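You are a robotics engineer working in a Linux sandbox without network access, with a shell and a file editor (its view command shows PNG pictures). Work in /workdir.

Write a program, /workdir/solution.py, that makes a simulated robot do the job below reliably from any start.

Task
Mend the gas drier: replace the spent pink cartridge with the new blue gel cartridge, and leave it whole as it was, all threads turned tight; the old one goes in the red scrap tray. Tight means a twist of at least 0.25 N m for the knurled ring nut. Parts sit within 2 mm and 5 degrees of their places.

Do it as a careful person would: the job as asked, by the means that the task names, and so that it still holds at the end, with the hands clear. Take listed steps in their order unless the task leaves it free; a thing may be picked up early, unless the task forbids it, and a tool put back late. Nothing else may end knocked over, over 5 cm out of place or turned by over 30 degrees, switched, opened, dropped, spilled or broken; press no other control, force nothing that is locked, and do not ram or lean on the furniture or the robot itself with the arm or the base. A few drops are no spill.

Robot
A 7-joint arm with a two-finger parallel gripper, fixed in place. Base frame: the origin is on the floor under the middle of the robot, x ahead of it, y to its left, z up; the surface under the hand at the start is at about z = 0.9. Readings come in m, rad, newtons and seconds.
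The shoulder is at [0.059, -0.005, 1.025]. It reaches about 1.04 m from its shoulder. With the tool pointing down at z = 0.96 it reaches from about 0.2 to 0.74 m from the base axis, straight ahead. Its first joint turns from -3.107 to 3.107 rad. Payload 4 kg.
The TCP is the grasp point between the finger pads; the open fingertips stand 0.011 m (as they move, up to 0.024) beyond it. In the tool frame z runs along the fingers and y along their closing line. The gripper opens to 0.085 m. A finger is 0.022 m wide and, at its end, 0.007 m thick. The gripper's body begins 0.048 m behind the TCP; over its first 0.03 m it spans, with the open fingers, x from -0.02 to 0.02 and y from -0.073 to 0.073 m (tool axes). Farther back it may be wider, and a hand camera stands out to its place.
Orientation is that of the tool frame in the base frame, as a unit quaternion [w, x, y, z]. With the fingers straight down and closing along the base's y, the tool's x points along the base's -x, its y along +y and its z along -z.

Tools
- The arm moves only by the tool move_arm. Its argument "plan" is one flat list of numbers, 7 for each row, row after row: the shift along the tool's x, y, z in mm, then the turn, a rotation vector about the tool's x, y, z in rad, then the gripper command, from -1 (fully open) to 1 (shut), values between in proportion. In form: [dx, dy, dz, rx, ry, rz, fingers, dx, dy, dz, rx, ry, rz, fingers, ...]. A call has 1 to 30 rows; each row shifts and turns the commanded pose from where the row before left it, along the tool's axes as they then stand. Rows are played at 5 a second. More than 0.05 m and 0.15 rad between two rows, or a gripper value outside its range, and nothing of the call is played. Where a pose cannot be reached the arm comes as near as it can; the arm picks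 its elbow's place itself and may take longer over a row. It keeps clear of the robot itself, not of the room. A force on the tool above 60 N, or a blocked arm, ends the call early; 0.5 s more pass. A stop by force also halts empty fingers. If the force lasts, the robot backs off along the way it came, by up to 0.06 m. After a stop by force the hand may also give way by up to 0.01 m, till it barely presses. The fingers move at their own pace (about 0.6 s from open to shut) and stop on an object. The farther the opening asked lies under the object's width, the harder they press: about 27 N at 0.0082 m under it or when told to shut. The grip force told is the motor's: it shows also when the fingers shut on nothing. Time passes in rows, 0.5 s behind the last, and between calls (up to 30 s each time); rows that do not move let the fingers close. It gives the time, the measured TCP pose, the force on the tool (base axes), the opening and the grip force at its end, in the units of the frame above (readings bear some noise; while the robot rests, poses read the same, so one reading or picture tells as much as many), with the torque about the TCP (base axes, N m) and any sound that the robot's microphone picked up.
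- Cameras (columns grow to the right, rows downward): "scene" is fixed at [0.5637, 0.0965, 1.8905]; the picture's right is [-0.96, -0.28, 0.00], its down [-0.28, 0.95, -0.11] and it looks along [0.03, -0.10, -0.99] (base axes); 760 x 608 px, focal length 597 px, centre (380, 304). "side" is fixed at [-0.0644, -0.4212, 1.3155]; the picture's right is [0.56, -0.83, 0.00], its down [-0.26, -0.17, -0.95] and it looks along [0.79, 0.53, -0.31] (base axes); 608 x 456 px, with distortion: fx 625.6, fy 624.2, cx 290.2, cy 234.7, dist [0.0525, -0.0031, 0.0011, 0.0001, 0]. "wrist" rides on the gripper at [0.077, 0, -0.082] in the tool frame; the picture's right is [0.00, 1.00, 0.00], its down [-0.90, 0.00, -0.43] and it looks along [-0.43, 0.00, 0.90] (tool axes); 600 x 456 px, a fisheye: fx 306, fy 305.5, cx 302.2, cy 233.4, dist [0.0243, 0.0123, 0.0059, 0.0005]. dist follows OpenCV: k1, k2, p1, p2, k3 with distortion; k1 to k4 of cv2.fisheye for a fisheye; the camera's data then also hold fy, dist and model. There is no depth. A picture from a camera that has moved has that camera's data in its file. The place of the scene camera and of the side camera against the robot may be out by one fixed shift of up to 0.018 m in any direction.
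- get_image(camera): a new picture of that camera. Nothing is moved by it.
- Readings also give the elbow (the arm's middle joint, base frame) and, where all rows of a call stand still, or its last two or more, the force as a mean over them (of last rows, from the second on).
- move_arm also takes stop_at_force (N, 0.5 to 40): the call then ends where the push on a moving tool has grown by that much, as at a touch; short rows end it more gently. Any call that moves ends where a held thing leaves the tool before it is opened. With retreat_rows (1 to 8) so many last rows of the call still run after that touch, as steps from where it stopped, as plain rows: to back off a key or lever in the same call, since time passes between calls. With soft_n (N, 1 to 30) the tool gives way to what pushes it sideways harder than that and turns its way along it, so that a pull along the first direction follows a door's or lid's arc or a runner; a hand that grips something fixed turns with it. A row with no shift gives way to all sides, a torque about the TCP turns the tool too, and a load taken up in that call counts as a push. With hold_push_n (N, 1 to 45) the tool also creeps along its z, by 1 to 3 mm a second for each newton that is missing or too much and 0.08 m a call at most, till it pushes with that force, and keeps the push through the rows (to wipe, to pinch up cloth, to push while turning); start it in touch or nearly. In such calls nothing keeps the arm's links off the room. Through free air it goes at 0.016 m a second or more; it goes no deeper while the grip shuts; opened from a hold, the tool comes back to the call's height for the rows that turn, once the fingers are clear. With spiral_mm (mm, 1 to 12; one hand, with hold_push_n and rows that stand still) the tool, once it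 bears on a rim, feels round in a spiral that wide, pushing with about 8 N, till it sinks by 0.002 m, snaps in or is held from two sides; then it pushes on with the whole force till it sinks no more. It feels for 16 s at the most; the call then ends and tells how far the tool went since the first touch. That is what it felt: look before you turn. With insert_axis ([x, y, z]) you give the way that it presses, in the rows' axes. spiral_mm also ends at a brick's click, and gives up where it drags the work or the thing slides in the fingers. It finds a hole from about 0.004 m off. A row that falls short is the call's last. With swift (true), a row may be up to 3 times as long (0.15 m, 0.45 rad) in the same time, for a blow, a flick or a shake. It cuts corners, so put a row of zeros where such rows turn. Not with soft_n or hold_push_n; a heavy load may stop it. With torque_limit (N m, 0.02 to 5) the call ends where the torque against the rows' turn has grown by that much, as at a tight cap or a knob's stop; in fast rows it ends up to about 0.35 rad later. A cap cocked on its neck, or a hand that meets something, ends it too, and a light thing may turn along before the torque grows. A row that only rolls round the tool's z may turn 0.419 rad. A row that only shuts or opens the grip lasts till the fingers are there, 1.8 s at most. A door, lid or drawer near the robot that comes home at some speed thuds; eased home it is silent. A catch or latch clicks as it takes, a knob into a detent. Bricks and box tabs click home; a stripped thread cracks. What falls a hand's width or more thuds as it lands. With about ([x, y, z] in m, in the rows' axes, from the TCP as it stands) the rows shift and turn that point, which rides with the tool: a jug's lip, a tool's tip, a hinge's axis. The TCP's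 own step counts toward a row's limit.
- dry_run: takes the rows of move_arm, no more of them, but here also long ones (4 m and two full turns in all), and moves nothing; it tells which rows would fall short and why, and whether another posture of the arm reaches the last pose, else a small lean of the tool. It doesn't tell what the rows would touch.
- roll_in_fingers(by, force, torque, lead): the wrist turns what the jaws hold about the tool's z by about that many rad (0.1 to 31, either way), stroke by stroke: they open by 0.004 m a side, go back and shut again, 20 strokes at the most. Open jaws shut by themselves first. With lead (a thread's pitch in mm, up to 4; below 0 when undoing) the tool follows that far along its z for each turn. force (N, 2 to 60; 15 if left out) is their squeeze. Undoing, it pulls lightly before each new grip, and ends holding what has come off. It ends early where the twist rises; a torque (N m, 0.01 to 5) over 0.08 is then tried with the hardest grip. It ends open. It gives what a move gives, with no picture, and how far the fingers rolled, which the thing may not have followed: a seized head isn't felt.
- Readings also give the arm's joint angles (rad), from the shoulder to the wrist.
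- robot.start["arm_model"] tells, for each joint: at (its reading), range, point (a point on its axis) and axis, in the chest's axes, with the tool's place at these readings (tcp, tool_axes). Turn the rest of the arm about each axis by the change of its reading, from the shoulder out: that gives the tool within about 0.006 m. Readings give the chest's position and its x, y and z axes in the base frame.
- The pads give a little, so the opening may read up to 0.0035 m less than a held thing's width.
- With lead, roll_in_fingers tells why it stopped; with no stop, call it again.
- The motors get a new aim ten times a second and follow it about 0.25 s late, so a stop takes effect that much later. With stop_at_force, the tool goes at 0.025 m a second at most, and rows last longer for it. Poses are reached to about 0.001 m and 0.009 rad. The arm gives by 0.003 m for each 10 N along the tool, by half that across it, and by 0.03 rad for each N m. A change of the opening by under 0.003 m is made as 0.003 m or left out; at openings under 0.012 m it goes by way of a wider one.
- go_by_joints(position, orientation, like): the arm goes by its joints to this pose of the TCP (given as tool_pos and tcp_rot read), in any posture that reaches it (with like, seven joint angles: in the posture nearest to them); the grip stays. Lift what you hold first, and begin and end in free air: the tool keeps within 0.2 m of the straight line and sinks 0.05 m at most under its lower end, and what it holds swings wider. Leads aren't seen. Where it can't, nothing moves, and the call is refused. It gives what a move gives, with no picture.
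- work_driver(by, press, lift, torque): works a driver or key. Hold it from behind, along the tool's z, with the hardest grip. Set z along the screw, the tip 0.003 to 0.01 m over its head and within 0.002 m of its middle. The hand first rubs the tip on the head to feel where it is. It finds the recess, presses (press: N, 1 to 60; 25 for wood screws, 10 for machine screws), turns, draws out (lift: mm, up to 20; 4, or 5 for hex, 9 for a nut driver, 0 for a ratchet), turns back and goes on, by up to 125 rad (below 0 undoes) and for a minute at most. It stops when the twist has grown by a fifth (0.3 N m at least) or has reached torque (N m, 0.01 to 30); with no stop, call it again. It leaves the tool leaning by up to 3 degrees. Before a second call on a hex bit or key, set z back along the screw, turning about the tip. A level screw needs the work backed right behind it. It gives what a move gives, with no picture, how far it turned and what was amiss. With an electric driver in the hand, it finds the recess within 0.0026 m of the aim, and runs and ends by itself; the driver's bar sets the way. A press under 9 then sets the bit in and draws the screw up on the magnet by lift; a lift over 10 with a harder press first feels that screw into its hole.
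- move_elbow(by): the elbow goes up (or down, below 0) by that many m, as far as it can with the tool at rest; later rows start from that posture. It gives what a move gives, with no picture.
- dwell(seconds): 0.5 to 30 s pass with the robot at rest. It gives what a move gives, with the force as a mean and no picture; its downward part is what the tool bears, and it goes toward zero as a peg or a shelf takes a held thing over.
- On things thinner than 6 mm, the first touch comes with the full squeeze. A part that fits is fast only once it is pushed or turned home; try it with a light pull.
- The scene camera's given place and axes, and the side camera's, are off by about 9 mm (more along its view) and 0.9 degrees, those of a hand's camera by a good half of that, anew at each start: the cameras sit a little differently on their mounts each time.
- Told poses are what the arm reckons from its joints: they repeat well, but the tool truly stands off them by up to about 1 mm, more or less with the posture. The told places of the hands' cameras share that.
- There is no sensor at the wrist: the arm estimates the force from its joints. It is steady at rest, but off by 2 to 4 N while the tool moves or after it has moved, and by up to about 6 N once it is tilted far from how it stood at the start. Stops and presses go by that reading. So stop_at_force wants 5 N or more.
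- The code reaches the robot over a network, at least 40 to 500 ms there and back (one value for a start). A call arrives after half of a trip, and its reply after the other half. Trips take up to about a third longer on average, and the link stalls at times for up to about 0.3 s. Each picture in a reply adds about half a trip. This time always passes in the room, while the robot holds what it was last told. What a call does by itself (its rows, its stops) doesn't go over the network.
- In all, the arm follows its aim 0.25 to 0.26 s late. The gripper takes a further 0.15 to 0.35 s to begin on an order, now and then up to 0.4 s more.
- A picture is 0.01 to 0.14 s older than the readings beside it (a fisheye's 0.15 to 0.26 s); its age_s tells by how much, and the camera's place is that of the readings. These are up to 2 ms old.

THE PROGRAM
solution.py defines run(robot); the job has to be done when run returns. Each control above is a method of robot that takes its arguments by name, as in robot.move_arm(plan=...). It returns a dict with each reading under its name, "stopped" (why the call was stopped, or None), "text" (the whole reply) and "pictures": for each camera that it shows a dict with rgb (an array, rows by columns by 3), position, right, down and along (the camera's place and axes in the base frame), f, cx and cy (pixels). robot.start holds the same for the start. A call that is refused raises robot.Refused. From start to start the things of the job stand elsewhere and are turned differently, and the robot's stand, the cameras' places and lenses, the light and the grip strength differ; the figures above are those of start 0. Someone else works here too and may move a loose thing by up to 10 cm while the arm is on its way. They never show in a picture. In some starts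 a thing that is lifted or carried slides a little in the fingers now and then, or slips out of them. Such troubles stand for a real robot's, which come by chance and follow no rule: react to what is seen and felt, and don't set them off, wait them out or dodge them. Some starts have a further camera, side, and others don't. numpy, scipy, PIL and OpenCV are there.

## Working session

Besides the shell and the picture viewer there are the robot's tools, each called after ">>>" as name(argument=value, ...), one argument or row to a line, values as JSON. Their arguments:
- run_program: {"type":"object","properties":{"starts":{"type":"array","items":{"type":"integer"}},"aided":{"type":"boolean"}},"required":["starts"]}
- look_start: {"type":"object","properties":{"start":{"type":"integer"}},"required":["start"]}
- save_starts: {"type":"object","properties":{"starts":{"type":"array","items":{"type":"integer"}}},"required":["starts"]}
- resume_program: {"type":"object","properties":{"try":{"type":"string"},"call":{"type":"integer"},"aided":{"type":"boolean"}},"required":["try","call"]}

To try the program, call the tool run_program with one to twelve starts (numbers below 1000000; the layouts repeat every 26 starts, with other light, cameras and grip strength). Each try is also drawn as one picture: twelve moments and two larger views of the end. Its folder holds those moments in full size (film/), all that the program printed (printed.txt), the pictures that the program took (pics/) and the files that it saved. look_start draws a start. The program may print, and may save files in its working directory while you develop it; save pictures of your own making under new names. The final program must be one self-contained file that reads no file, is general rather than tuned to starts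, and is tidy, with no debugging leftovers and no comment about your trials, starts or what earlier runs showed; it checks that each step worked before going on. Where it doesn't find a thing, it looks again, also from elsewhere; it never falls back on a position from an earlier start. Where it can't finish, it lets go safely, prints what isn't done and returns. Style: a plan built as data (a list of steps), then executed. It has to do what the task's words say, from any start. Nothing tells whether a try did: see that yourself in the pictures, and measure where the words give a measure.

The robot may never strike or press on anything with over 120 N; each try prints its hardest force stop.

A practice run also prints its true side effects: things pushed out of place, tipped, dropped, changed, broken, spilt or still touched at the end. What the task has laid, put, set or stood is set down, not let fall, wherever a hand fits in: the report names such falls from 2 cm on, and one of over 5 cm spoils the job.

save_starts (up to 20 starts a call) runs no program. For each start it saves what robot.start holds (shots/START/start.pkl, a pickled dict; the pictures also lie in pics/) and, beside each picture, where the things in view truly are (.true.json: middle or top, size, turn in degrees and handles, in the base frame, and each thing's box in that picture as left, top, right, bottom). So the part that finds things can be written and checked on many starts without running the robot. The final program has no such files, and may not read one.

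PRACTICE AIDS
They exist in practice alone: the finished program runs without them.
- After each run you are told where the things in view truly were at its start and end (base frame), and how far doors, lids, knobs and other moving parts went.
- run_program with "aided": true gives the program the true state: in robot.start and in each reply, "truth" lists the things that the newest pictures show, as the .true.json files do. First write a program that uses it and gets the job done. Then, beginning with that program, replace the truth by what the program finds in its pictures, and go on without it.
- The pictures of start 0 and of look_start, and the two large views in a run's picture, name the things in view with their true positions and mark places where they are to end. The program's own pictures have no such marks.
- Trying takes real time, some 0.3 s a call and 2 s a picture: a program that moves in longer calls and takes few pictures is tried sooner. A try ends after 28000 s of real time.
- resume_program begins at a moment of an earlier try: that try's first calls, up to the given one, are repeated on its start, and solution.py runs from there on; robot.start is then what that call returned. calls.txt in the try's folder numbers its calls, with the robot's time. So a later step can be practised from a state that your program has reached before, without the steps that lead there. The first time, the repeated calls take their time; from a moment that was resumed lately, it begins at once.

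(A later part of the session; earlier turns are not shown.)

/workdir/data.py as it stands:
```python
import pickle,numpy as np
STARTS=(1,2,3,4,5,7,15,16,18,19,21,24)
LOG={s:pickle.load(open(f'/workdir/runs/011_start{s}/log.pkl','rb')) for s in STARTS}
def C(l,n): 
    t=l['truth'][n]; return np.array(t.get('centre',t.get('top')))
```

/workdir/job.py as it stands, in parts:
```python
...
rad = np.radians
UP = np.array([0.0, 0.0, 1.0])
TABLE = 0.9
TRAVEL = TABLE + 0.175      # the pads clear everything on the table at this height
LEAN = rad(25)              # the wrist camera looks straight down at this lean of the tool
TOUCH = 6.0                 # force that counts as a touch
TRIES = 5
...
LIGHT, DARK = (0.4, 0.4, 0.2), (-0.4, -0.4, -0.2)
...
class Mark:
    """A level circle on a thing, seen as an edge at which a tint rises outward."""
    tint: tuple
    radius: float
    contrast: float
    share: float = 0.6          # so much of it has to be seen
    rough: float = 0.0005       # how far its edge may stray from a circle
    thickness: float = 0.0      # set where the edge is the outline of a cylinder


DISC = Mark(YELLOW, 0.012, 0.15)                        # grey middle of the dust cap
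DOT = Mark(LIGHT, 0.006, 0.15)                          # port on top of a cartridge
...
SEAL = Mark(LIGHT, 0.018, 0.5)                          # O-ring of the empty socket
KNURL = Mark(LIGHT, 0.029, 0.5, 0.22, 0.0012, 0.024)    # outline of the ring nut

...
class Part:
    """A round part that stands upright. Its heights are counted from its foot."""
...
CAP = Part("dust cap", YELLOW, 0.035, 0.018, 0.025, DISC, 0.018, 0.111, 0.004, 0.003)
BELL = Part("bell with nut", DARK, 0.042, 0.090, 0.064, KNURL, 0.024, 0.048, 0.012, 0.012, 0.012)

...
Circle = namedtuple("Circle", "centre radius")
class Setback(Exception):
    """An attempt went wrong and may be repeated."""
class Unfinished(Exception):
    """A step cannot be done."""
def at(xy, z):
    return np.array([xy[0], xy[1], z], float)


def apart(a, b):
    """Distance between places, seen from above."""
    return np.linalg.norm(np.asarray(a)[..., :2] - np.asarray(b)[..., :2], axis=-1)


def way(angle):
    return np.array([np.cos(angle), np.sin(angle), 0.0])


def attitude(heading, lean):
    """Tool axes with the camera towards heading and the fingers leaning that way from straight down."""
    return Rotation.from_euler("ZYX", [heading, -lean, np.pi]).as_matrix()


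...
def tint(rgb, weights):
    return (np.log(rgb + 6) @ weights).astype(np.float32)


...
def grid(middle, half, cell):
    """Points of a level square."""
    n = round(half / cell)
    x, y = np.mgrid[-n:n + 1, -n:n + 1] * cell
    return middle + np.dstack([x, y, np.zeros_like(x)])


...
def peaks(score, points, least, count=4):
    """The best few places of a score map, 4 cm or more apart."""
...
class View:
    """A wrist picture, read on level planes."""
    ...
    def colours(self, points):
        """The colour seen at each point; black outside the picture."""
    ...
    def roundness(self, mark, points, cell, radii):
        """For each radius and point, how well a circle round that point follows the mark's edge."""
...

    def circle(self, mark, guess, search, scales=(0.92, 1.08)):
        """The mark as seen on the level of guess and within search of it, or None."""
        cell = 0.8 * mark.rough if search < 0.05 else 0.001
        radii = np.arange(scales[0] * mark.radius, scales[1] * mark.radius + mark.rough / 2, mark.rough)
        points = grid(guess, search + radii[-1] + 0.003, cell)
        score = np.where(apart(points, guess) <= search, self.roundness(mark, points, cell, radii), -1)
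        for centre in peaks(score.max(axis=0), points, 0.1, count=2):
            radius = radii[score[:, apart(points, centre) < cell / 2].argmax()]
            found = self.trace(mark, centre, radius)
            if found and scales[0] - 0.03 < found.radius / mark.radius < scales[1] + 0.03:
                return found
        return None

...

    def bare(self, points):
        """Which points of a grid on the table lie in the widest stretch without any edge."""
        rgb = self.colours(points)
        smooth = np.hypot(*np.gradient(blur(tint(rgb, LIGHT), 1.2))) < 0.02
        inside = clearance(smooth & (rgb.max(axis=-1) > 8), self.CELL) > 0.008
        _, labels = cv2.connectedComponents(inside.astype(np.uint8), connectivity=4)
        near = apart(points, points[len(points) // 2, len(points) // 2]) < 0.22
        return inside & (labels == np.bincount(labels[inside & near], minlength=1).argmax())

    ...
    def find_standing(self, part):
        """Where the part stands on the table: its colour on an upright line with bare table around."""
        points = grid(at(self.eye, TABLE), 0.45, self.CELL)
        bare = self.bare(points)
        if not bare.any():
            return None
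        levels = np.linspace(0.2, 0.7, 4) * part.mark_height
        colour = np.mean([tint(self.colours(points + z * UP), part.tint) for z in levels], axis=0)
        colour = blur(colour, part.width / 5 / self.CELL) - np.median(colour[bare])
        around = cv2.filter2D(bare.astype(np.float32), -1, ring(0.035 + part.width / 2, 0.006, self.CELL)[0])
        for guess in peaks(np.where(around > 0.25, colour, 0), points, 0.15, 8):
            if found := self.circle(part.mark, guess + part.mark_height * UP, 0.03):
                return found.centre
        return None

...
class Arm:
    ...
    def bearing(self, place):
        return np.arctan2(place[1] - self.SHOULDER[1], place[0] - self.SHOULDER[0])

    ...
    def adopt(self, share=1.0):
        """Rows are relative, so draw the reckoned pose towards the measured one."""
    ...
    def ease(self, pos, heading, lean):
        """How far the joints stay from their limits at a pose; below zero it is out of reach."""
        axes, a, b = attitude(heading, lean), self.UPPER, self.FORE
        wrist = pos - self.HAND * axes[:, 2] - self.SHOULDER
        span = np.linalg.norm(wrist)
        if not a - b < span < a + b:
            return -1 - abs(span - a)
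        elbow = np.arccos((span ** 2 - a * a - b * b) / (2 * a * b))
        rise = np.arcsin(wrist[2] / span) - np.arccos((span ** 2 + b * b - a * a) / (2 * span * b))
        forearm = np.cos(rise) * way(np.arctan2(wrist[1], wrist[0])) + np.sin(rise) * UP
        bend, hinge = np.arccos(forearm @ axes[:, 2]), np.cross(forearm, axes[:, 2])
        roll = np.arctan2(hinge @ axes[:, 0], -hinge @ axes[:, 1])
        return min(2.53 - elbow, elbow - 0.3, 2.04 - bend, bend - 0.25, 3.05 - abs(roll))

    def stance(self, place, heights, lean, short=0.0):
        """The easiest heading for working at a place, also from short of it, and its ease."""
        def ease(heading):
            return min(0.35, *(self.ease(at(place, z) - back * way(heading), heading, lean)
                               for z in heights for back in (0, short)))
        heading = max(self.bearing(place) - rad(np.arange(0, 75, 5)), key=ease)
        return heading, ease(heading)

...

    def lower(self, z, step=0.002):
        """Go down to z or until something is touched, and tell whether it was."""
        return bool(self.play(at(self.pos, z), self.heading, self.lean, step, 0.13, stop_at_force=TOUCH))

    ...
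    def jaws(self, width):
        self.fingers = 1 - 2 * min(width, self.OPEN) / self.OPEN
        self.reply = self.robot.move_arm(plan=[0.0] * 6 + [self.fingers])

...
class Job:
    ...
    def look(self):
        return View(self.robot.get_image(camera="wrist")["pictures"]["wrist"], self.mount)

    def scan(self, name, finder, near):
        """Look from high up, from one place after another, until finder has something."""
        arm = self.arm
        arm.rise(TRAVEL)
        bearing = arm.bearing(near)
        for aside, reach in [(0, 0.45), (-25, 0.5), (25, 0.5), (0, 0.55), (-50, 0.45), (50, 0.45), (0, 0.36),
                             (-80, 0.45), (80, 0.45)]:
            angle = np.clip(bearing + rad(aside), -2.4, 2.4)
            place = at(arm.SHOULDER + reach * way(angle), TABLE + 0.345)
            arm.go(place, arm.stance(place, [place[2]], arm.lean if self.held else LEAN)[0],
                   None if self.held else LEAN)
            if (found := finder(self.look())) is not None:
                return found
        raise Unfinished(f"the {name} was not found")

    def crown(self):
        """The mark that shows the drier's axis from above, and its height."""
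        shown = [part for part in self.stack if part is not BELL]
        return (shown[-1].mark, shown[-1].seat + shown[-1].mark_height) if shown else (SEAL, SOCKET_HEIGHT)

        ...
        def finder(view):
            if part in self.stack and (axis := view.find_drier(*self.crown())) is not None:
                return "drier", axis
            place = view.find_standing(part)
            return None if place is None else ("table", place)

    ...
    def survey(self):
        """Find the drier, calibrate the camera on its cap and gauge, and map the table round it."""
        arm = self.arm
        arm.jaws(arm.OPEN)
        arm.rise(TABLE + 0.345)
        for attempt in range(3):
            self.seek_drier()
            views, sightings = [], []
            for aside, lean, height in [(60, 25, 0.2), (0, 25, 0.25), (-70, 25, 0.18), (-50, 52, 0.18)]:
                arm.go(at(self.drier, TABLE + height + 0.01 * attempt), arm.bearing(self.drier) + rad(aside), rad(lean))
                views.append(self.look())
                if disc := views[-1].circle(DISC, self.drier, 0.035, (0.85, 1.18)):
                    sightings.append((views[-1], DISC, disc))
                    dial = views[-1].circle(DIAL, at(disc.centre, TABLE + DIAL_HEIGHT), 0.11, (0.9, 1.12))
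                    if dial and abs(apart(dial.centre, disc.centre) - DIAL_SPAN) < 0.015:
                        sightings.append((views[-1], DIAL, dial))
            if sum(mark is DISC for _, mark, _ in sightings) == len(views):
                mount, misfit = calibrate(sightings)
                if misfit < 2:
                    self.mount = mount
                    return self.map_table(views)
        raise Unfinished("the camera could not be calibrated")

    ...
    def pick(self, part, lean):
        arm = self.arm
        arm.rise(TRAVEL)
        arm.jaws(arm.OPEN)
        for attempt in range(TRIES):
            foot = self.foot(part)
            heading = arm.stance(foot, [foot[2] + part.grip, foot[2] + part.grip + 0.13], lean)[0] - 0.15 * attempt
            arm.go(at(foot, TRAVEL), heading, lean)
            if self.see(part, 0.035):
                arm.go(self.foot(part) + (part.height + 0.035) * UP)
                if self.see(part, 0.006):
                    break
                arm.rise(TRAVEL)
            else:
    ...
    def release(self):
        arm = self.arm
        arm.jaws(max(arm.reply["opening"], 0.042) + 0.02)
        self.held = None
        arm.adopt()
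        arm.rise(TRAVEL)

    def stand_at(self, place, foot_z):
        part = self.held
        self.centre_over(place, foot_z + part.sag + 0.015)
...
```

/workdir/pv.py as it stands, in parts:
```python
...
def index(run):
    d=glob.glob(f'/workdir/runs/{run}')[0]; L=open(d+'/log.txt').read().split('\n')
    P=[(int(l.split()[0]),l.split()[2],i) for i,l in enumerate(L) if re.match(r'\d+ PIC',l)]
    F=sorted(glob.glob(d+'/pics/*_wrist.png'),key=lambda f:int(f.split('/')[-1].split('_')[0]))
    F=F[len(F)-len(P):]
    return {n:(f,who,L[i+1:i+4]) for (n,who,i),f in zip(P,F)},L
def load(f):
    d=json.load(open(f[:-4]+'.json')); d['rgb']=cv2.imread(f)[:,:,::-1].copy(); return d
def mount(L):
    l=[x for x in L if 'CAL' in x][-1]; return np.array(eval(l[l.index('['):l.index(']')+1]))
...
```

```bash
cd /workdir; cat harness.py; cat lg.py; cat pv.py; ls runs
```

```text
import sys; sys.path.insert(0,'/workdir')
import numpy as np, pickle, traceback, time
import job
np.set_printoptions(precision=4,suppress=True,linewidth=200)
SHORT={'gas drier base':'base','blue gel cartridge':'blue','dust cap':'cap','guard bell':'bell','knurled ring nut':'nut','spent pink cartridge':'pink'}
class Spy:
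    def __init__(s,robot,hook=None):
        s.r=robot; s.start=robot.start; s.Refused=robot.Refused; s.f=open('log.txt','w'); s.n=0; s.T={}; s.hook=hook; s.pics=[]; s.job=None
        s.truth(robot.start)
    def log(s,*a): print(*a,file=s.f,flush=True)
    def truth(s,r):
        out=[]
        for t in r.get('truth',[]) or []:
            k=SHORT.get(t['name'],t['name']); v=(tuple(t.get('centre',t.get('top'))),t.get('yaw'),t.get('tilt',0))
            if s.T.get(k)!=v: out.append(f"{k}{list(v[0])}y{v[1]}t{v[2]}"); s.T[k]=v
        return ' '.join(out)
    def who(s):
        return '>'.join([f.name for f in traceback.extract_stack() if f.filename.endswith('job.py')][1:])
    def __getattr__(s,name):
        def call(**kw):
            r=getattr(s.r,name)(**kw); s.n+=1
            if name=='get_image':
                s.log(s.n,'PIC',s.who(),s.truth(r))
            else:
                extra=[x for x in r['text'].split('\n') if 'reach' in x or 'sound' in x or 'heard' in x]
                s.log(s.n,f"t={r['t']}",s.who(),len(kw.get('plan',[]))//7,r['tool_pos'],'F',r['wrist_force'],'Tz',r['wrist_torque'][2],'o',r['opening'],r['grip_force'],r['stopped'] or '',*extra,'|',s.truth(r))
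            if s.hook: s.hook(s,name,kw,r)
            return r
        return call
def wrap(spy,cls,name,fmt):
    f=getattr(cls,name)
    def g(self,*a,**k):
        out=f(self,*a,**k); spy.log('   ',name,fmt(self,a,out)); return out
    setattr(cls,name,g)
def instrument(spy):
    names={v:k for k,v in vars(job).items() if isinstance(v,job.Mark)}
    wrap(spy,job.View,'circle',lambda s,a,o:f"{names[a[0]]} guess {a[1]} -> "+(f"{o.centre} r={o.radius*1e3:.2f}" if o else 'None'))
    for n in('find_tray','find_standing','find_drier'): wrap(spy,job.View,n,lambda s,a,o:o)
    wrap(spy,job.Job,'parking_spot',lambda s,a,o:o)
    for n in('check_hold','pick','centre_over','set_down'): wrap(spy,job.Job,n,lambda s,a,o:f"{o} foot {s.held_foot()} rel {(s.arm.axes@s.hold*1e3).round(1)} lean {np.degrees(s.arm.lean):.0f} rel heading {np.degrees(s.arm.heading-s.arm.bearing(s.arm.pos)):.0f}")
    wrap(spy,job.Job,'stroke',lambda s,a,o:f"undone {np.degrees(s.undone):.0f}")
    c=job.calibrate
    def cal(x):
        o=c(x); spy.log('    CAL',len(x),o[0].tolist(),o[1]); return o
    job.calibrate=cal
    init=job.Job.__init__
    def init2(self,robot): init(self,robot); spy.job=self
    job.Job.__init__=init2
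    def pr(*a):
        spy.log('PRINT',*a)
        if not a[0].startswith('Done') or 'away' in a[0]: print(*a)
        j=spy.job; pickle.dump({k:v for k,v in vars(j).items() if k not in('robot','arm')},open(f'state_{spy.n}.pkl','wb')) if a[0].startswith('Done') else None
    job.print=pr
def run(robot,hook=None):
    spy=Spy(robot,hook); instrument(spy); t=time.process_time()
    job.run(spy); spy.log('END cpu',time.process_time()-t,spy.T)
import sys,re,glob
# lg.py run from to [filter]
L=open(glob.glob(f'runs/{sys.argv[1]}')[0]+'/log.txt').read().split('\n'); a,b=int(sys.argv[2]),int(sys.argv[3]); n=0
for l in L:
    m=re.match(r'(\d+) ',l)
    if m: n=int(m.group(1))
    if a<=n<=b and 'parking_spot' not in l and (len(sys.argv)<5 or re.search(sys.argv[4],l)):
        l=re.sub(r'stopped in row (\d+): the force.*?got',r'FORCE@\1',l); l=l.replace('transfer>','').replace('>go>play','').replace('>play','').replace('out of reach, approached as far as the arm can','OOR').replace(', ',' ').replace('0.','.')
        print(l[:260])
import sys,re,glob,cv2,json,numpy as np
def index(run):
    d=glob.glob(f'/workdir/runs/{run}')[0]; L=open(d+'/log.txt').read().split('\n')
    P=[(int(l.split()[0]),l.split()[2],i) for i,l in enumerate(L) if re.match(r'\d+ PIC',l)]
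    F=sorted(glob.glob(d+'/pics/*_wrist.png'),key=lambda f:int(f.split('/')[-1].split('_')[0]))
    F=F[len(F)-len(P):]
    return {n:(f,who,L[i+1:i+4]) for (n,who,i),f in zip(P,F)},L
def load(f):
    d=json.load(open(f[:-4]+'.json')); d['rgb']=cv2.imread(f)[:,:,::-1].copy(); return d
def mount(L):
    l=[x for x in L if 'CAL' in x][-1]; return np.array(eval(l[l.index('['):l.index(']')+1]))
if __name__=='__main__':
    # pv.py cols scale crop run:n,n,n ...
    cols,s=int(sys.argv[1]),float(sys.argv[2]); crop=None if sys.argv[3]=='-' else list(map(int,sys.argv[3].split(','))); ims=[]
    for a in sys.argv[4:]:
        run,ns=a.split(':'); I,_=index(run)
        for n in map(int,ns.split(',')):
            im=cv2.imread(I[n][0])
            if crop: im=im[crop[1]:crop[3],crop[0]:crop[2]]
            im=cv2.resize(im,None,fx=s,fy=s,interpolation=cv2.INTER_CUBIC if s>1 else cv2.INTER_AREA); cv2.putText(im,f"{run.split('start')[-1]}:{n}",(3,15),0,0.5,(0,255,255),1); ims.append(im)
    while len(ims)%cols: ims.append(ims[0]*0)
    cv2.imwrite('/workdir/v/m.png',np.vstack([np.hstack(ims[i:i+cols]) for i in range(0,len(ims),cols)]))
003_start0
004_start0
005_start0
006_start0
007_start0
008_start0
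009_start0
010_start0
011_start1
011_start15
011_start16
011_start18
011_start19
011_start2
011_start21
011_start24
011_start3
011_start4
011_start5
011_start7
012_start1
012_start21
012_start5
```

```bash
cd /workdir; sed -n 758,800p job.py; cat solution.py; ls runs/012_start21 runs/012_start21/film | head -60
```

```text
    def withdraw(self):
        """See that the drier is closed, and take the hand away."""
        arm = self.arm
        if not self.see_drier(self.look()):
            self.seek_drier()
        arm.rise(TABLE + 0.25)


PLAN = [
    ("look over the table", Job.survey),
    ("undo the ring nut", Job.undo_nut),
    ("take off the bell and the nut", Job.transfer, BELL, Job.into_table),
    ("take off the dust cap", Job.transfer, CAP, Job.into_table),
    ("put the spent cartridge in the scrap tray", Job.transfer, OLD, Job.into_tray),
    ("put the new cartridge in the drier", Job.transfer, NEW, Job.into_drier),
    ("put the dust cap back", Job.transfer, CAP, Job.into_drier),
    ("put the bell and the nut back", Job.transfer, BELL, Job.into_drier),
    ("turn the ring nut tight", Job.tighten_nut),
    ("take the hand away", Job.withdraw),
]


def run(robot):
    job = Job(robot)
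    for number, (words, step, *arguments) in enumerate(PLAN):
        try:
            step(job, *arguments)
        except (Unfinished, Setback, robot.Refused) as reason:
            print(f"Stopped: {reason}. Not done: " + "; ".join(step[0] for step in PLAN[number:]))
            try:
                job.let_go()
            except (Unfinished, Setback, robot.Refused) as reason:
                print(f"The hand is not clear: {reason}")
            return
        print(f"Done: {words}")
import sys; sys.path.insert(0,'/workdir')
from harness import run
runs/012_start21:
calls.txt
film
film.png
log.txt
pics
printed.txt
solution.py
state_106.pkl
state_14.pkl
state_174.pkl
state_197.pkl
state_219.pkl
state_242.pkl

runs/012_start21/film:
00_0s.png
01_29s.png
02_59s.png
03_86s.png
04_112s.png
05_144s.png
06_186s.png
07_235s.png
08_292s.png
09_365s.png
10_453s.png
11_550s.png
```

View /workdir/start0/pics/000_side.png

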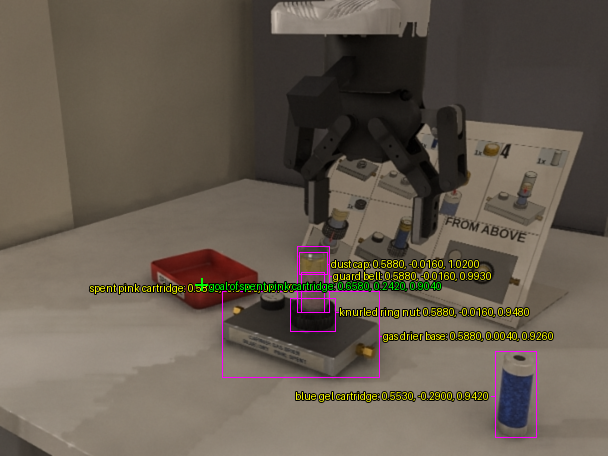

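```bash
cd /workdir; grep -n "KNURL" -B1 runs/012_start21/log.txt runs/012_start1/log.txt | grep -v '^--' | sed 's/runs.012_//; s/log.txt//' | cut -c1-200; cat runs/012_start21/printed.txt | head -20
```

```text
start21/-162-118 PIC transfer>lift>look 
start21/:163:    circle KNURL guess [ 0.6247 -0.0886  1.0748] -> [ 0.6238 -0.0885  1.0748] r=29.65
start21/-167-120 PIC transfer>into_table>approach>look 
start21/:168:    circle KNURL guess [0.4107 0.0603 1.0747] -> [0.4104 0.0607 1.0747] r=29.43
start21/-177-126 PIC transfer>see>look 
start21/:178:    circle KNURL guess [0.4922 0.0031 0.924 ] -> None
start21/-187-130 PIC transfer>pick>see>look 
start21/:188:    circle KNURL guess [0.4922 0.0031 0.924 ] -> [0.4923 0.003  0.924 ] r=29.29
start21/-190-132 PIC transfer>pick>see>look 
start21/:191:    circle KNURL guess [0.4923 0.003  0.924 ] -> [0.4923 0.0028 0.924 ] r=29.31
start21/-199-139 PIC transfer>lift>look 
start21/:200:    circle KNURL guess [0.4927 0.0025 1.0747] -> [0.493  0.0022 1.0747] r=29.16
start21/-204-141 PIC transfer>into_table>approach>look nut[0.41, 0.058, 1.062]y-57.0t0
start21/:205:    circle KNURL guess [0.4106 0.0587 1.0747] -> [0.4071 0.0604 1.0747] r=32.15
start21/-228-155 PIC transfer>pick>see>look 
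start21/:229:    circle KNURL guess [0.4922 0.0031 0.924 ] -> [0.4914 0.004  0.924 ] r=29.33
start21/-231-157 PIC transfer>pick>see>look 
start21/:232:    circle KNURL guess [0.4914 0.004  0.924 ] -> [0.4917 0.004  0.924 ] r=29.36
start21/-240-164 PIC transfer>lift>look 
start21/:241:    circle KNURL guess [0.4915 0.0036 1.0743] -> [0.4908 0.0036 1.0743] r=29.20
start21/-245-166 PIC transfer>into_table>approach>look bell[0.409, 0.059, 1.107]y-176.0t0 nut[0.409, 0.059, 1.062]y-57.0t0
start21/:246:    circle KNURL guess [0.4089 0.0598 1.0752] -> None
start21/-257-174 PIC transfer>see>look 
start21/:258:    circle KNURL guess [0.4922 0.0031 0.924 ] -> [0.4918 0.0024 0.924 ] r=29.29
start1/-163-117 PIC transfer>lift>look 
start1/:164:    circle KNURL guess [ 0.465  -0.4323  1.0744] -> [ 0.4636 -0.4303  1.0744] r=30.80
start1/-168-119 PIC transfer>into_table>approach>look 
start1/:169:    circle KNURL guess [ 0.3879 -0.1943  1.0753] -> [ 0.3881 -0.1953  1.0753] r=28.07
start1/-178-125 PIC transfer>see>look 
start1/:179:    circle KNURL guess [ 0.4243 -0.2877  0.924 ] -> [ 0.4226 -0.2854  0.924 ] r=31.88
start1/-347-224 PIC transfer>pick>see>look 
start1/:348:    circle KNURL guess [ 0.4226 -0.2854  0.924 ] -> [ 0.4233 -0.2878  0.924 ] r=29.96
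start1/-350-226 PIC transfer>pick>see>look 
start1/:351:    circle KNURL guess [ 0.4233 -0.2878  0.924 ] -> [ 0.4233 -0.2886  0.924 ] r=29.65
start1/-359-233 PIC transfer>lift>look 
start1/:360:    circle KNURL guess [ 0.4243 -0.2892  1.0751] -> [ 0.4242 -0.2889  1.0751] r=30.17
start1/-363-235 PIC transfer>into_drier>approach>look 
start1/:364:    circle KNURL guess [ 0.4181 -0.3823  1.0743] -> [ 0.4182 -0.3823  1.0743] r=28.72
bell with nut: it is not seen where it was put
bell with nut: it found nothing level to stand on
dust cap: the arm was stopped (stopped in row 4: the held thing left the tool; the commanded pose is now the measured one)
dust cap: the arm fell short of its aim
dust cap: the arm fell short of its aim
dust cap: the arm fell short of its aim
dust cap: the arm fell short of its aim
Stopped: the dust cap could not be moved. Not done: put the dust cap back; put the bell and the nut back; turn the ring nut tight; take the hand away
```

```bash
cd /workdir; cat > t9.py <<'EOF'
import pv,job,numpy as np,cv2,re
cases=[('012_start21',118,[0.6247,-0.0886,1.0748]),('012_start21',141,[0.4106,0.0587,1.0747]),('012_start21',166,[0.4089,0.0598,1.0752]),('012_start21',126,[0.4922,0.0031,0.924]),
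('012_start1',117,[0.465,-0.4323,1.0744]),('012_start1',119,[0.3879,-0.1943,1.0753]),('012_start1',125,[0.4243,-0.2877,0.924]),('012_start1',226,[0.4243,-0.2877,0.924])]
ims=[]
for run,n,g in cases:
    I,L=pv.index(run); v=job.View(pv.load(I[n][0]),pv.mount(L)); g=np.array(g)
    d=v.eye-g; a0=np.arctan2(d[1],d[0])
    x,y=np.mgrid[-160:161,-160:161]*0.0003
    P=g+(-x)[...,None]*job.way(a0)+(-y)[...,None]*job.way(a0+np.pi/2)
    im=v.colours(P); im=(255*(im/255)**0.5).astype(np.uint8)[:,:,::-1].copy()
    for t in np.linspace(0,2*np.pi,60): cv2.circle(im,(int(160+97.7*np.cos(t)),int(160+97.7*np.sin(t))),1,(0,0,255),-1)
    cv2.putText(im,f'{run[9:]}:{n} {np.hypot(*d[:2])*1e3:.0f} {d[2]*1e3:.0f}',(3,15),0,0.5,(0,255,255),1); ims.append(im)
cv2.imwrite('v/m.png',np.vstack([np.hstack(ims[:4]),np.hstack(ims[4:])]))
EOF
python t9.py
```

```text
(no output)
```

View /workdir/v/m.png

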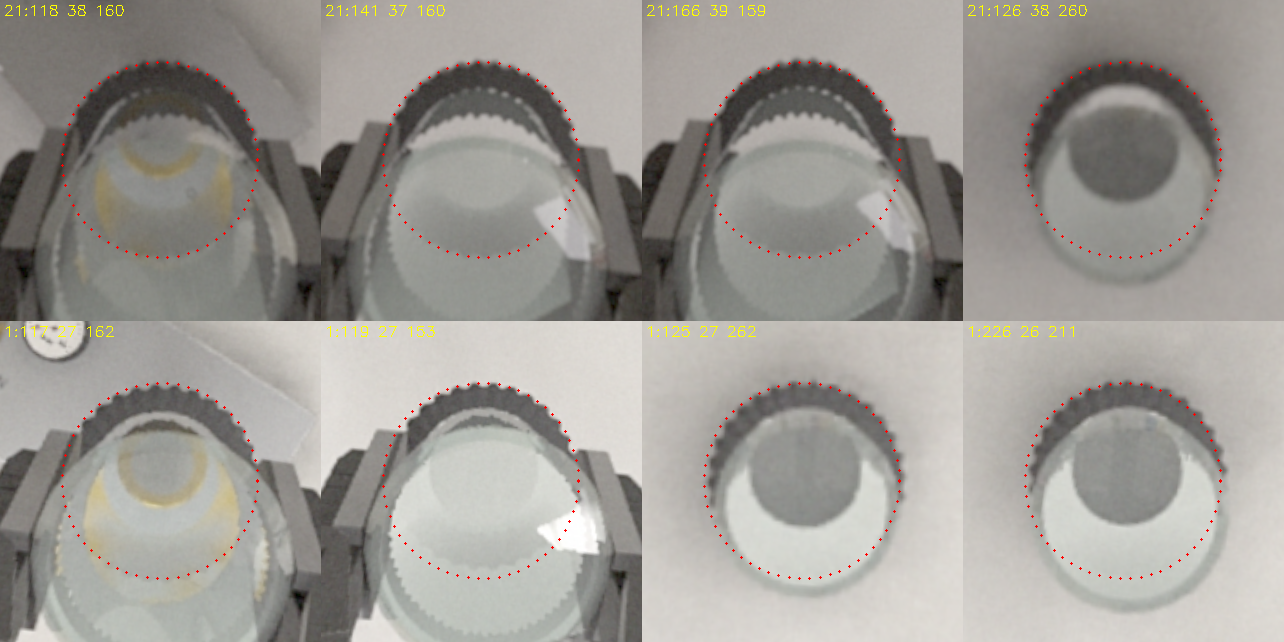

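```bash
cd /workdir; cp job.py job_v1.py; python - <<'EOF'
s=open('job.py').read()
def rep(a,b,n=1):
    global s
    assert s.count(a)==n,(a,s.count(a)); s=s.replace(a,b)
rep('''    share: float = 0.6          # so much of it has to be seen
    rough: float = 0.0005       # how far its edge may stray from a circle
    thickness: float = 0.0      # set where the edge is the outline of a cylinder
''','''    rough: float = 0.0005       # how far its edge may stray from a circle
    spread: float = 0.08        # by what share its radius may seem off
    arc: float = np.pi          # it shows this far to either side of the point nearest the camera
    thickness: float = 0.0      # set where the edge is the outline of a cylinder
''')
rep('''KNURL = Mark(LIGHT, 0.029, 0.5, 0.22, 0.0012, 0.024)    # outline of the ring nut''',
    '''KNURL = Mark(LIGHT, 0.0291, 0.5, 0.001, 0.01, rad(56), 0.024)   # outline of the ring nut''')
a=s.index('    def circle(self'); b=s.index('    def bare(self')
s=s[:a]+'''    def circle(self, mark, guess, search, scales=None):
        """The mark as seen on the level of guess and within search of it, or None."""
        least, most = mark.radius * np.array(scales or (1 - mark.spread, 1 + mark.spread))
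        cell = 0.8 * mark.rough if search < 0.05 else 0.001
        radii = np.arange(least, most + mark.rough / 2, mark.rough)
        points = grid(guess, search + most + 0.003, cell)
        score = np.where(apart(points, guess) <= search, self.roundness(mark, points, cell, radii), -1)
        for centre in peaks(score.max(axis=0), points, 0.1, count=2):
            radius = radii[score[:, apart(points, centre) < cell / 2].argmax()]
            if found := self.trace(mark, centre, radius, least, most):
                return found
        return None

    def trace(self, mark, centre, radius, least, most):
        """Fit a circle to the mark's edge, found along spokes near the given circle."""
        facing = direction(self.eye - centre)
        spokes = np.array([way(facing + a) for a in np.linspace(-mark.arc, mark.arc, 90, endpoint=False)])
        steps, each = np.arange(-25, 26) * mark.rough / 5, np.arange(len(spokes))
        enough = len(spokes) * (0.6 if mark.arc == np.pi else 0.8)
        for _ in range(3):
            drop = mark.thickness * (spokes @ (self.eye - centre) > radius)
            points = centre + spokes[:, None] * (radius + steps)[:, None] - drop[:, None, None] * UP
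            rgb = cv2.GaussianBlur(self.colours(points), (0, 0), sigmaX=4, sigmaY=0.7)
            inner, outer = rgb[:, 5:-15], rgb[:, 15:-5]
            k = ((outer - inner) @ mark.tint).argmax(axis=1)
            rise = (tint(outer, mark.tint) - tint(inner, mark.tint))[each, k]
            edge = points[each, k + 10][(rise > mark.contrast / 3) & (k > 0) & (k < inner.shape[1] - 1)]
            if len(edge) < enough:
                return None
            fit = least_squares(lambda q: apart(edge, q) - np.clip(q[2], least, most), at(centre, radius),
                                loss="cauchy", f_scale=mark.rough / 2, x_scale=0.001)
            centre, radius = at(fit.x, centre[2]), np.clip(fit.x[2], least + 1e-6, most - 1e-6)
        return Circle(centre, radius) if (abs(fit.fun) < mark.rough).sum() >= enough else None

'''+s[b:]
rep('''def attitude(''','''def direction(vector):
    return np.arctan2(vector[1], vector[0])


def attitude(''')
rep('''        return np.arctan2(place[1] - self.SHOULDER[1], place[0] - self.SHOULDER[0])''','''        return direction(place - self.SHOULDER)''')
rep('''way(np.arctan2(wrist[1], wrist[0]))''','''way(direction(wrist))''')
rep('around > 0.25','around > 0.4')
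rep('''    def lower(self''','''    def swing(self, pos, heading, lean):
        """Go by the joints to a pose high above everything, into the posture with the elbow upright."""
        axes, bearing = attitude(heading, lean), self.bearing(pos)
        self.reply = self.robot.go_by_joints(position=(pos - self.PADS * axes[:, 2]).tolist(),
                                             orientation=np.roll(Rotation.from_matrix(axes).as_quat(), 1).tolist(),
                                             like=[bearing, 0.1, 0.0, 1.3, 0.0, 1.4, heading - bearing])
        self.heading = heading
        self.adopt()
        if self.reply["stopped"]:
            raise Setback(f"the arm was stopped ({self.reply['stopped']})")

    def lower(self''')
a=s.index('    def scan(self'); b=s.index('    def crown(self')
s=s[:a]+'''    def scan(self, name, finder, near):
        """Look from high up, from one place after another, until finder has something."""
        arm = self.arm
        arm.rise(LOOKOUT)
        bearing = arm.bearing(near)
        for aside, reach in [(0, 0.45), (-25, 0.5), (25, 0.5), (0, 0.55), (-50, 0.45), (50, 0.45), (0, 0.36),
                             (-80, 0.45), (80, 0.45)]:
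            place = at(arm.SHOULDER + reach * way(np.clip(bearing + rad(aside), -2.4, 2.4)), LOOKOUT)
            arm.swing(place, arm.stance(place, [LOOKOUT], LEAN)[0], LEAN)
            if (found := finder(self.look())) is not None:
                return found
        raise Unfinished(f"the {name} was not found")

'''+s[b:]
rep('''LEAN = rad(25) ''','''LOOKOUT = TABLE + 0.35      # and from here the camera overlooks the table
LEAN = rad(25) ''')
rep('''        arm.rise(TABLE + 0.345)
''','')
rep('''        arm.adopt()
        arm.rise(TRAVEL)

    def stand_at''','''        arm.adopt()
        arm.rise(TRAVEL)
        arm.jaws(arm.OPEN)

    def stand_at''')
rep('''        arm.rise(TRAVEL)
        arm.jaws(arm.OPEN)
        for attempt in range(TRIES):
            foot''','''        for attempt in range(TRIES):
            foot''')
rep('''        arm.rise(TRAVEL)
        arm.jaws(arm.OPEN)
        for attempt in range(TRIES):
            def ease''','''        for attempt in range(TRIES):
            def ease''')
rep('''BELL = Part("bell with nut", DARK, 0.042, 0.090, 0.064, KNURL, 0.024, 0.048, 0.012, 0.012, 0.012)''',
    '''BELL = Part("bell with nut", DARK, 0.042, 0.090, 0.064, KNURL, 0.024, 0.048, 0.018, 0.018, 0.012)''')
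open('job.py','w').write(s)
h=open('harness.py').read()
h=h.replace("r['stopped'] or '',*extra,","r['stopped'] or '',*extra,'J',np.round(r['joint angles'],1).tolist() if name!='move_arm' or s.n%8==0 or extra else '',")
open('harness.py','w').write(h)
EOF
cat > t10.py <<'EOF'
import pv,job,numpy as np,re,glob
for run in ['012_start21','012_start1']:
    I,L=pv.index(run)
    for n,(f,who,ls) in I.items():
        if 'KNURL' in ls[0]:
            g=np.array(ls[0].split('[')[1].split(']')[0].split(),float)
            v=job.View(pv.load(f),pv.mount(L))
            o=v.circle(job.KNURL,g,0.015,(0.8,1.08) if g[2]>1 else None)
            if o and g[2]>1:
                now=v.eye+(o.centre-v.eye)*job.KNURL.radius/o.radius
                print(run,n,'held',((now-g)*1e3).round(1),round(o.radius*1e3,2))
            else: print(run,n,o and (o.centre.round(4),round(o.radius*1e3,2)))
EOF
python t10.py; cat t8.py | head -40
```

```text
012_start21 118 held [-0.  -0.2  7.1] 30.46
012_start21 120 held [ 0.1 -0.1  1.2] 29.32
012_start21 126 (array([0.4923, 0.0032, 0.924 ]), np.float64(29.39))
012_start21 130 (array([0.4922, 0.0031, 0.924 ]), np.float64(29.39))
012_start21 132 (array([0.4922, 0.0029, 0.924 ]), np.float64(29.39))
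012_start21 139 held [ 0.4 -0.5  6.6] 30.35
012_start21 141 held [-0.1  0.2  4.3] 29.9
012_start21 155 (array([0.4913, 0.0041, 0.924 ]), np.float64(29.39))
012_start21 157 (array([0.4917, 0.0039, 0.924 ]), np.float64(29.39))
012_start21 164 held [-0.5 -0.2  6.9] 30.41
012_start21 166 held [ 0.1 -0.3  5.3] 30.1
012_start21 174 (array([0.4918, 0.0024, 0.924 ]), np.float64(29.39))
012_start1 117 held [-0.5  0.4  3.6] 29.76
012_start1 119 held [-0.6 -0.3 -4.9] 28.19
012_start1 125 (array([ 0.4234, -0.2885,  0.924 ]), np.float64(29.39))
012_start1 224 (array([ 0.4238, -0.2885,  0.924 ]), np.float64(29.26))
012_start1 226 (array([ 0.4236, -0.289 ,  0.924 ]), np.float64(29.23))
012_start1 233 held [ 0.2 -1.  -1.8] 28.79
012_start1 235 held [-0.1 -0.1 -6.9] 27.87
import job,time,numpy as np
from job import *
from data import *
np.set_printoptions(precision=4,suppress=True,linewidth=170)
for s in STARTS:
    L=LOG[s]; c=C(L[3],'knurled ring nut'); b=C(L[7],'blue gel cartridge')
    t=time.time(); d=View(L[0]['pic'],np.zeros(6)).find_drier(DISC,0.129); t1=time.time()-t
    S=[]
    for l in L[2:6]:
        v=View(l['pic'],np.zeros(6)); disc=v.circle(DISC,d,0.035,(0.85,1.18)); S.append((v,DISC,disc))
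        dial=v.circle(DIAL,at(disc.centre,0.946),0.11,(0.9,1.12))
        if dial and abs(apart(dial.centre,disc.centre)-DIAL_SPAN)<0.015: S.append((v,DIAL,dial))
    m,mis=calibrate(S); v=View(L[0]['pic'],m); t=time.time()
    fb=v.find_standing(NEW); t2=time.time()-t; ft=v.find_tray()
    e=[View(l['pic'],m).circle(DOT,at(b,0.985),0.035) for l in L[7:10]]
    h=[View(l['pic'],m).circle(DOT,l['tool'][0]+[0,0,0.016],0.015,(0.62,1.08)) for l in L if l['tag']=='held']
    print(s,len(S),'mis %.2f'%mis,'nut %.1f'%(1e3*apart(View(L[5]['pic'],m).circle(DISC,d,0.03).centre,c)),'blue',fb is not None and round(apart(fb,b)*1e3,1),'tray',ft is not None and round(apart(ft,C(L[0],'scrap'))*1e3),
      [x and (round(float(apart(x.centre,b))*1e3,1),round(float(x.radius)*1e3,2)) for x in e],[x and round(float(x.radius)*1e3,2) for x in h],'others',[v.find_standing(p) for p in (CAP,BELL,OLD)],'t %.1f %.1f'%(t1,t2))
```

```bash
cd /workdir; sed -i 's/KNURL = Mark(LIGHT, 0.0291/KNURL = Mark(LIGHT, 0.0293/' job.py; python t8.py 2>&1 | cut -c1-230
```

```text
1 8 mis 0.52 nut 1.1 blue 1.4 tray 7 [(0.4, 5.89), (0.3, 5.97), (0.5, 5.97)] [6.06, 6.02, 6.01, 6.02, 6.02, 6.09] others [None, None, None] t 0.2 0.1
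2 8 mis 0.45 nut 0.6 blue 0.5 tray 4 [(0.7, 5.9), (0.5, 5.94), (0.6, 5.94)] [6.0, 6.02, 6.01, 5.98, 6.01, 5.98] others [None, None, None] t 0.1 0.1
3 7 mis 0.38 nut 0.5 blue 1.3 tray 4 [(0.8, 5.77), (0.6, 5.87), (0.5, 5.91)] [5.94, 5.96, 5.96, 5.96, 5.98, 5.97] others [None, None, None] t 0.1 0.1
4 7 mis 0.58 nut 0.1 blue 2.3 tray 7 [(0.3, 5.9), (0.3, 5.99), (0.6, 6.01)] [6.08, 6.06, 6.1, 6.13, 6.1, 6.13] others [None, None, None] t 0.1 0.1
5 7 mis 0.50 nut 0.5 blue 2.0 tray 2 [(0.7, 5.79), (0.9, 5.84), (1.1, 5.91)] [5.92, 5.94, 5.97, 5.97, 5.97, 5.99] others [None, None, array([ 0.5183, -0.0176,  0.985 ])] t 0.1 0.1
7 8 mis 0.42 nut 0.8 blue 0.9 tray 5 [(0.4, 5.85), (0.3, 5.93), (0.5, 5.93)] [5.97, 5.97, 5.93, 5.94, 5.94, 5.96] others [None, None, None] t 0.1 0.1
15 8 mis 0.47 nut 0.3 blue 0.3 tray 5 [(0.6, 5.96), (0.5, 5.95), (0.6, 5.98)] [5.59, 5.57, 5.59, 6.01, 6.04, 6.11] others [None, None, None] t 0.1 0.1
16 7 mis 0.48 nut 0.3 blue False tray 35 [(0.8, 5.86), (0.8, 5.94), (0.8, 5.99)] [6.04, None, 6.05, None, None, 6.04] others [None, None, None] t 0.1 0.1
18 8 mis 0.46 nut 1.0 blue 1.5 tray 6 [(0.1, 5.89), (0.2, 5.98), (0.2, 5.99)] [6.07, 6.06, 6.03, 6.06, 6.03, 6.05] others [None, None, None] t 0.1 0.1
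19 8 mis 0.42 nut 0.4 blue 2.2 tray 4 [(0.7, 5.75), (0.7, 5.83), (1.0, 5.89)] [5.99, 5.99, 6.03, 5.97, 5.98, 5.97] others [None, None, array([0.4225, 0.254 , 0.985 ])] t 0.1 0.1
21 7 mis 0.44 nut 0.9 blue 2.4 tray 19 [(1.9, 5.7), (2.0, 5.86), (2.1, 5.85)] [4.37, 3.72, None] others [None, None, None] t 0.1 0.1
24 7 mis 0.50 nut 0.4 blue 1.3 tray 27 [(0.7, 5.82), (0.5, 5.88), (0.7, 5.92)] [5.96, 5.93, 5.98, 5.97, 5.96, 5.98] others [None, None, None] t 0.1 0.1
```

>>> run_program(
  starts=[5,100,101,102,103,104,105,106],
  aided=true,
)

```text
start 5: the program ran to its end; ended at 695 s after 340 calls; force stops 0; side effects: none; picture: runs/013_start5/film.png
truly, at the start (base frame, m): gas drier base middle [0.461, 0.063, 0.926], turned -61.0 degrees; blue gel cartridge middle [0.642, -0.111, 0.942], turned 39.0 degrees; dust cap middle [0.471, 0.046, 1.02], turned -61.0 degrees; guard bell middle [0.471, 0.046, 0.993], turned -61.0 degrees; knurled ring nut middle [0.471, 0.046, 0.948], turned -61.0 degrees; spent pink cartridge middle [0.471, 0.046, 0.978], turned -61.0 degrees; scrap top [0.683, 0.239, 0.904], turned -84.0 degrees
truly, at the end (base frame, m): gas drier base middle [0.461, 0.063, 0.926], turned -61.0 degrees; blue gel cartridge middle [0.47, 0.046, 0.978], turned 31.0 degrees; dust cap middle [0.47, 0.046, 1.02], turned -67.0 degrees; guard bell middle [0.47, 0.045, 0.993], turned -92.0 degrees; knurled ring nut middle [0.47, 0.046, 0.948], turned 32.0 degrees; spent pink cartridge middle [0.684, 0.24, 0.946], turned -47.0 degrees; scrap top [0.683, 0.239, 0.904], turned -84.0 degrees; red scrap tray middle [0.683, 0.239, 0.917], turned -84.0 degrees; leaflet middle [0.866, 0.087, 1.033], turned -90.0 degrees
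Done: take the hand away

start 100: the program ran to its end; ended at 782 s after 332 calls; force stops 0; side effects: none; picture: runs/013_start100/film.png
truly, at the start (base frame, m): gas drier base middle [0.588, -0.056, 0.926], turned -92.0 degrees; blue gel cartridge middle [0.732, 0.077, 0.942], turned -40.0 degrees; dust cap middle [0.587, -0.076, 1.02], turned -92.0 degrees; guard bell middle [0.587, -0.076, 0.993], turned -92.0 degrees; knurled ring nut middle [0.587, -0.076, 0.948], turned -92.0 degrees; spent pink cartridge middle [0.587, -0.076, 0.978], turned -92.0 degrees; scrap top [0.601, 0.198, 0.904], turned -123.0 degrees
truly, at the end (base frame, m): gas drier base middle [0.587, -0.056, 0.926], turned -93.0 degrees; blue gel cartridge middle [0.586, -0.075, 0.978], turned -62.0 degrees; dust cap middle [0.586, -0.075, 1.02], turned -98.0 degrees; guard bell middle [0.586, -0.076, 0.993], turned -103.0 degrees; knurled ring nut middle [0.586, -0.076, 0.948], turned -5.0 degrees; spent pink cartridge middle [0.602, 0.198, 0.946], turned -89.0 degrees; scrap top [0.601, 0.198, 0.904], turned -123.0 degrees; red scrap tray middle [0.601, 0.198, 0.917], turned -123.0 degrees; leaflet middle [0.992, -0.15, 1.033], turned -92.0 degrees
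Done: take the hand away

start 101: the program ran to its end; ended at 757 s after 380 calls; force stops 0; side effects: none; picture: runs/013_start101/film.png
truly, at the start (base frame, m): gas drier base middle [0.63, -0.024, 0.926], turned -119.0 degrees; blue gel cartridge middle [0.585, -0.194, 0.942], turned -82.0 degrees; dust cap middle [0.621, -0.042, 1.02], turned -119.0 degrees; guard bell middle [0.621, -0.042, 0.993], turned -119.0 degrees; knurled ring nut middle [0.621, -0.042, 0.948], turned -119.0 degrees; spent pink cartridge middle [0.621, -0.042, 0.978], turned -119.0 degrees; scrap top [0.693, 0.22, 0.904], turned -108.0 degrees
truly, at the end (base frame, m): gas drier base middle [0.629, -0.022, 0.926], turned -120.0 degrees; blue gel cartridge middle [0.619, -0.039, 0.978], turned -57.0 degrees; dust cap middle [0.619, -0.039, 1.02], turned -122.0 degrees; guard bell middle [0.619, -0.039, 0.993], turned -129.0 degrees; knurled ring nut middle [0.619, -0.039, 0.948], turned -31.0 degrees; spent pink cartridge middle [0.694, 0.22, 0.946], turned -106.0 degrees; scrap top [0.694, 0.22, 0.904], turned -108.0 degrees; red scrap tray middle [0.694, 0.22, 0.917], turned -108.0 degrees; leaflet middle [0.989, 0.002, 1.033], turned -72.0 degrees
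dust cap: the fingers met something on the way down
dust cap: the fingers met something on the way down
dust cap: the fingers met something on the way down
dust cap: the fingers met something on the way down
Done: take the hand away

start 102: the program ran to its end; ended at 711 s after 332 calls; force stops 0; side effects: none; picture: runs/013_start102/film.png
truly, at the start (base frame, m): gas drier base middle [0.681, -0.113, 0.926], turned -88.0 degrees; blue gel cartridge middle [0.546, -0.36, 0.942], turned 26.0 degrees; dust cap middle [0.682, -0.133, 1.02], turned -88.0 degrees; guard bell middle [0.682, -0.133, 0.993], turned -88.0 degrees; knurled ring nut middle [0.682, -0.133, 0.948], turned -88.0 degrees; spent pink cartridge middle [0.682, -0.133, 0.978], turned -88.0 degrees; scrap top [0.565, 0.115, 0.904], turned -119.0 degrees; red scrap tray middle [0.565, 0.115, 0.917], turned -119.0 degrees
truly, at the end (base frame, m): gas drier base middle [0.68, -0.112, 0.926], turned -89.0 degrees; blue gel cartridge middle [0.681, -0.132, 0.978], turned 50.0 degrees; dust cap middle [0.681, -0.132, 1.02], turned -111.0 degrees; guard bell middle [0.681, -0.132, 0.993], turned -90.0 degrees; knurled ring nut middle [0.681, -0.132, 0.948], turned 4.0 degrees; spent pink cartridge middle [0.565, 0.115, 0.946], turned -89.0 degrees; leaflet middle [0.976, -0.024, 1.033], turned -75.0 degrees; red scrap tray middle [0.565, 0.115, 0.917], turned -119.0 degrees
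Done: take the hand away

start 103: the program ran to its end; ended at 737 s after 330 calls; force stops 0; side effects: none; picture: runs/013_start103/film.png
truly, at the start (base frame, m): gas drier base middle [0.558, -0.099, 0.926], turned -16.0 degrees; blue gel cartridge middle [0.631, -0.309, 0.942], turned 53.0 degrees; dust cap middle [0.577, -0.104, 1.02], turned -16.0 degrees; guard bell middle [0.577, -0.104, 0.993], turned -16.0 degrees; knurled ring nut middle [0.577, -0.104, 0.948], turned -16.0 degrees; spent pink cartridge middle [0.577, -0.104, 0.978], turned -16.0 degrees; scrap top [0.685, 0.206, 0.904], turned -98.0 degrees
truly, at the end (base frame, m): gas drier base middle [0.556, -0.096, 0.926], turned -16.0 degrees; blue gel cartridge middle [0.576, -0.101, 0.978], turned 66.0 degrees; dust cap middle [0.576, -0.101, 1.02], turned -16.0 degrees; guard bell middle [0.576, -0.102, 0.993], turned -18.0 degrees; knurled ring nut middle [0.576, -0.101, 0.948], turned 74.0 degrees; spent pink cartridge middle [0.684, 0.206, 0.946], turned -2.0 degrees; scrap top [0.685, 0.206, 0.904], turned -98.0 degrees; leaflet middle [0.929, -0.099, 1.033], turned -80.0 degrees; red scrap tray middle [0.685, 0.206, 0.917], turned -98.0 degrees
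Done: take the hand away

start 104: the program ran to its end; ended at 783 s after 338 calls; force stops 0; side effects: none; picture: runs/013_start104/film.png
truly, at the start (base frame, m): gas drier base middle [0.588, 0.004, 0.926], turned -90.0 degrees; blue gel cartridge middle [0.553, -0.29, 0.942], turned -1.0 degrees; dust cap middle [0.588, -0.016, 1.02], turned -90.0 degrees; guard bell middle [0.588, -0.016, 0.993], turned -90.0 degrees; knurled ring nut middle [0.588, -0.016, 0.948], turned -90.0 degrees; spent pink cartridge middle [0.588, -0.016, 0.978], turned -90.0 degrees; scrap top [0.658, 0.242, 0.904], turned -108.0 degrees; red scrap tray middle [0.658, 0.242, 0.917], turned -108.0 degrees
truly, at the end (base frame, m): gas drier base middle [0.586, 0.005, 0.926], turned -91.0 degrees; blue gel cartridge middle [0.585, -0.014, 0.978], turned 31.0 degrees; dust cap middle [0.585, -0.014, 1.02], turned -81.0 degrees; guard bell middle [0.585, -0.015, 0.993], turned -102.0 degrees; knurled ring nut middle [0.585, -0.015, 0.948], turned -12.0 degrees; spent pink cartridge middle [0.657, 0.243, 0.946], turned -81.0 degrees; scrap top [0.658, 0.242, 0.904], turned -108.0 degrees; red scrap tray middle [0.658, 0.242, 0.917], turned -108.0 degrees; leaflet middle [0.916, -0.036, 1.033], turned -99.0 degrees
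Done: take the hand away

start 105: the program ran to its end; ended at 692 s after 348 calls; force stops 0; side effects: none; picture: runs/013_start105/film.png
truly, at the start (base frame, m): gas drier base middle [0.483, -0.426, 0.926], turned -162.0 degrees; blue gel cartridge middle [0.318, -0.636, 0.942], turned 105.0 degrees; dust cap middle [0.464, -0.433, 1.02], turned -162.0 degrees; guard bell middle [0.464, -0.433, 0.993], turned -162.0 degrees; knurled ring nut middle [0.464, -0.433, 0.948], turned -162.0 degrees; spent pink cartridge middle [0.464, -0.433, 0.978], turned -162.0 degrees; scrap top [0.703, -0.196, 0.904], turned -132.0 degrees
truly, at the end (base frame, m): gas drier base middle [0.484, -0.426, 0.926], turned 172.0 degrees; blue gel cartridge middle [0.464, -0.423, 0.978], turned 96.0 degrees; dust cap middle [0.465, -0.423, 1.02], turned 172.0 degrees; guard bell middle [0.464, -0.423, 0.993], turned 166.0 degrees; knurled ring nut middle [0.464, -0.423, 0.948], turned -104.0 degrees; spent pink cartridge middle [0.704, -0.197, 0.946], turned -143.0 degrees; scrap top [0.703, -0.196, 0.904], turned -132.0 degrees; leaflet middle [0.685, -0.593, 1.033], turned -136.0 degrees; red scrap tray middle [0.703, -0.196, 0.917], turned -132.0 degrees
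Done: take the hand away

start 106: the program ran to its end; ended at 697 s after 338 calls; force stops 0; side effects: none; picture: runs/013_start106/film.png
truly, at the start (base frame, m): gas drier base middle [0.527, -0.083, 0.926], turned -107.0 degrees; blue gel cartridge middle [0.681, -0.169, 0.942], turned -141.0 degrees; dust cap middle [0.521, -0.102, 1.02], turned -107.0 degrees; guard bell middle [0.521, -0.102, 0.993], turned -107.0 degrees; knurled ring nut middle [0.521, -0.102, 0.948], turned -107.0 degrees; spent pink cartridge middle [0.521, -0.102, 0.978], turned -107.0 degrees; scrap top [0.692, 0.147, 0.904], turned -85.0 degrees; red scrap tray middle [0.692, 0.147, 0.917], turned -85.0 degrees
truly, at the end (base frame, m): gas drier base middle [0.523, -0.078, 0.926], turned -112.0 degrees; blue gel cartridge middle [0.516, -0.096, 0.978], turned -154.0 degrees; dust cap middle [0.515, -0.096, 1.02], turned -119.0 degrees; guard bell middle [0.515, -0.097, 0.993], turned -121.0 degrees; knurled ring nut middle [0.515, -0.096, 0.948], turned -31.0 degrees; spent pink cartridge middle [0.691, 0.149, 0.946], turned -96.0 degrees; scrap top [0.692, 0.147, 0.904], turned -85.0 degrees; red scrap tray middle [0.692, 0.147, 0.917], turned -85.0 degrees
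Done: take the hand away
```

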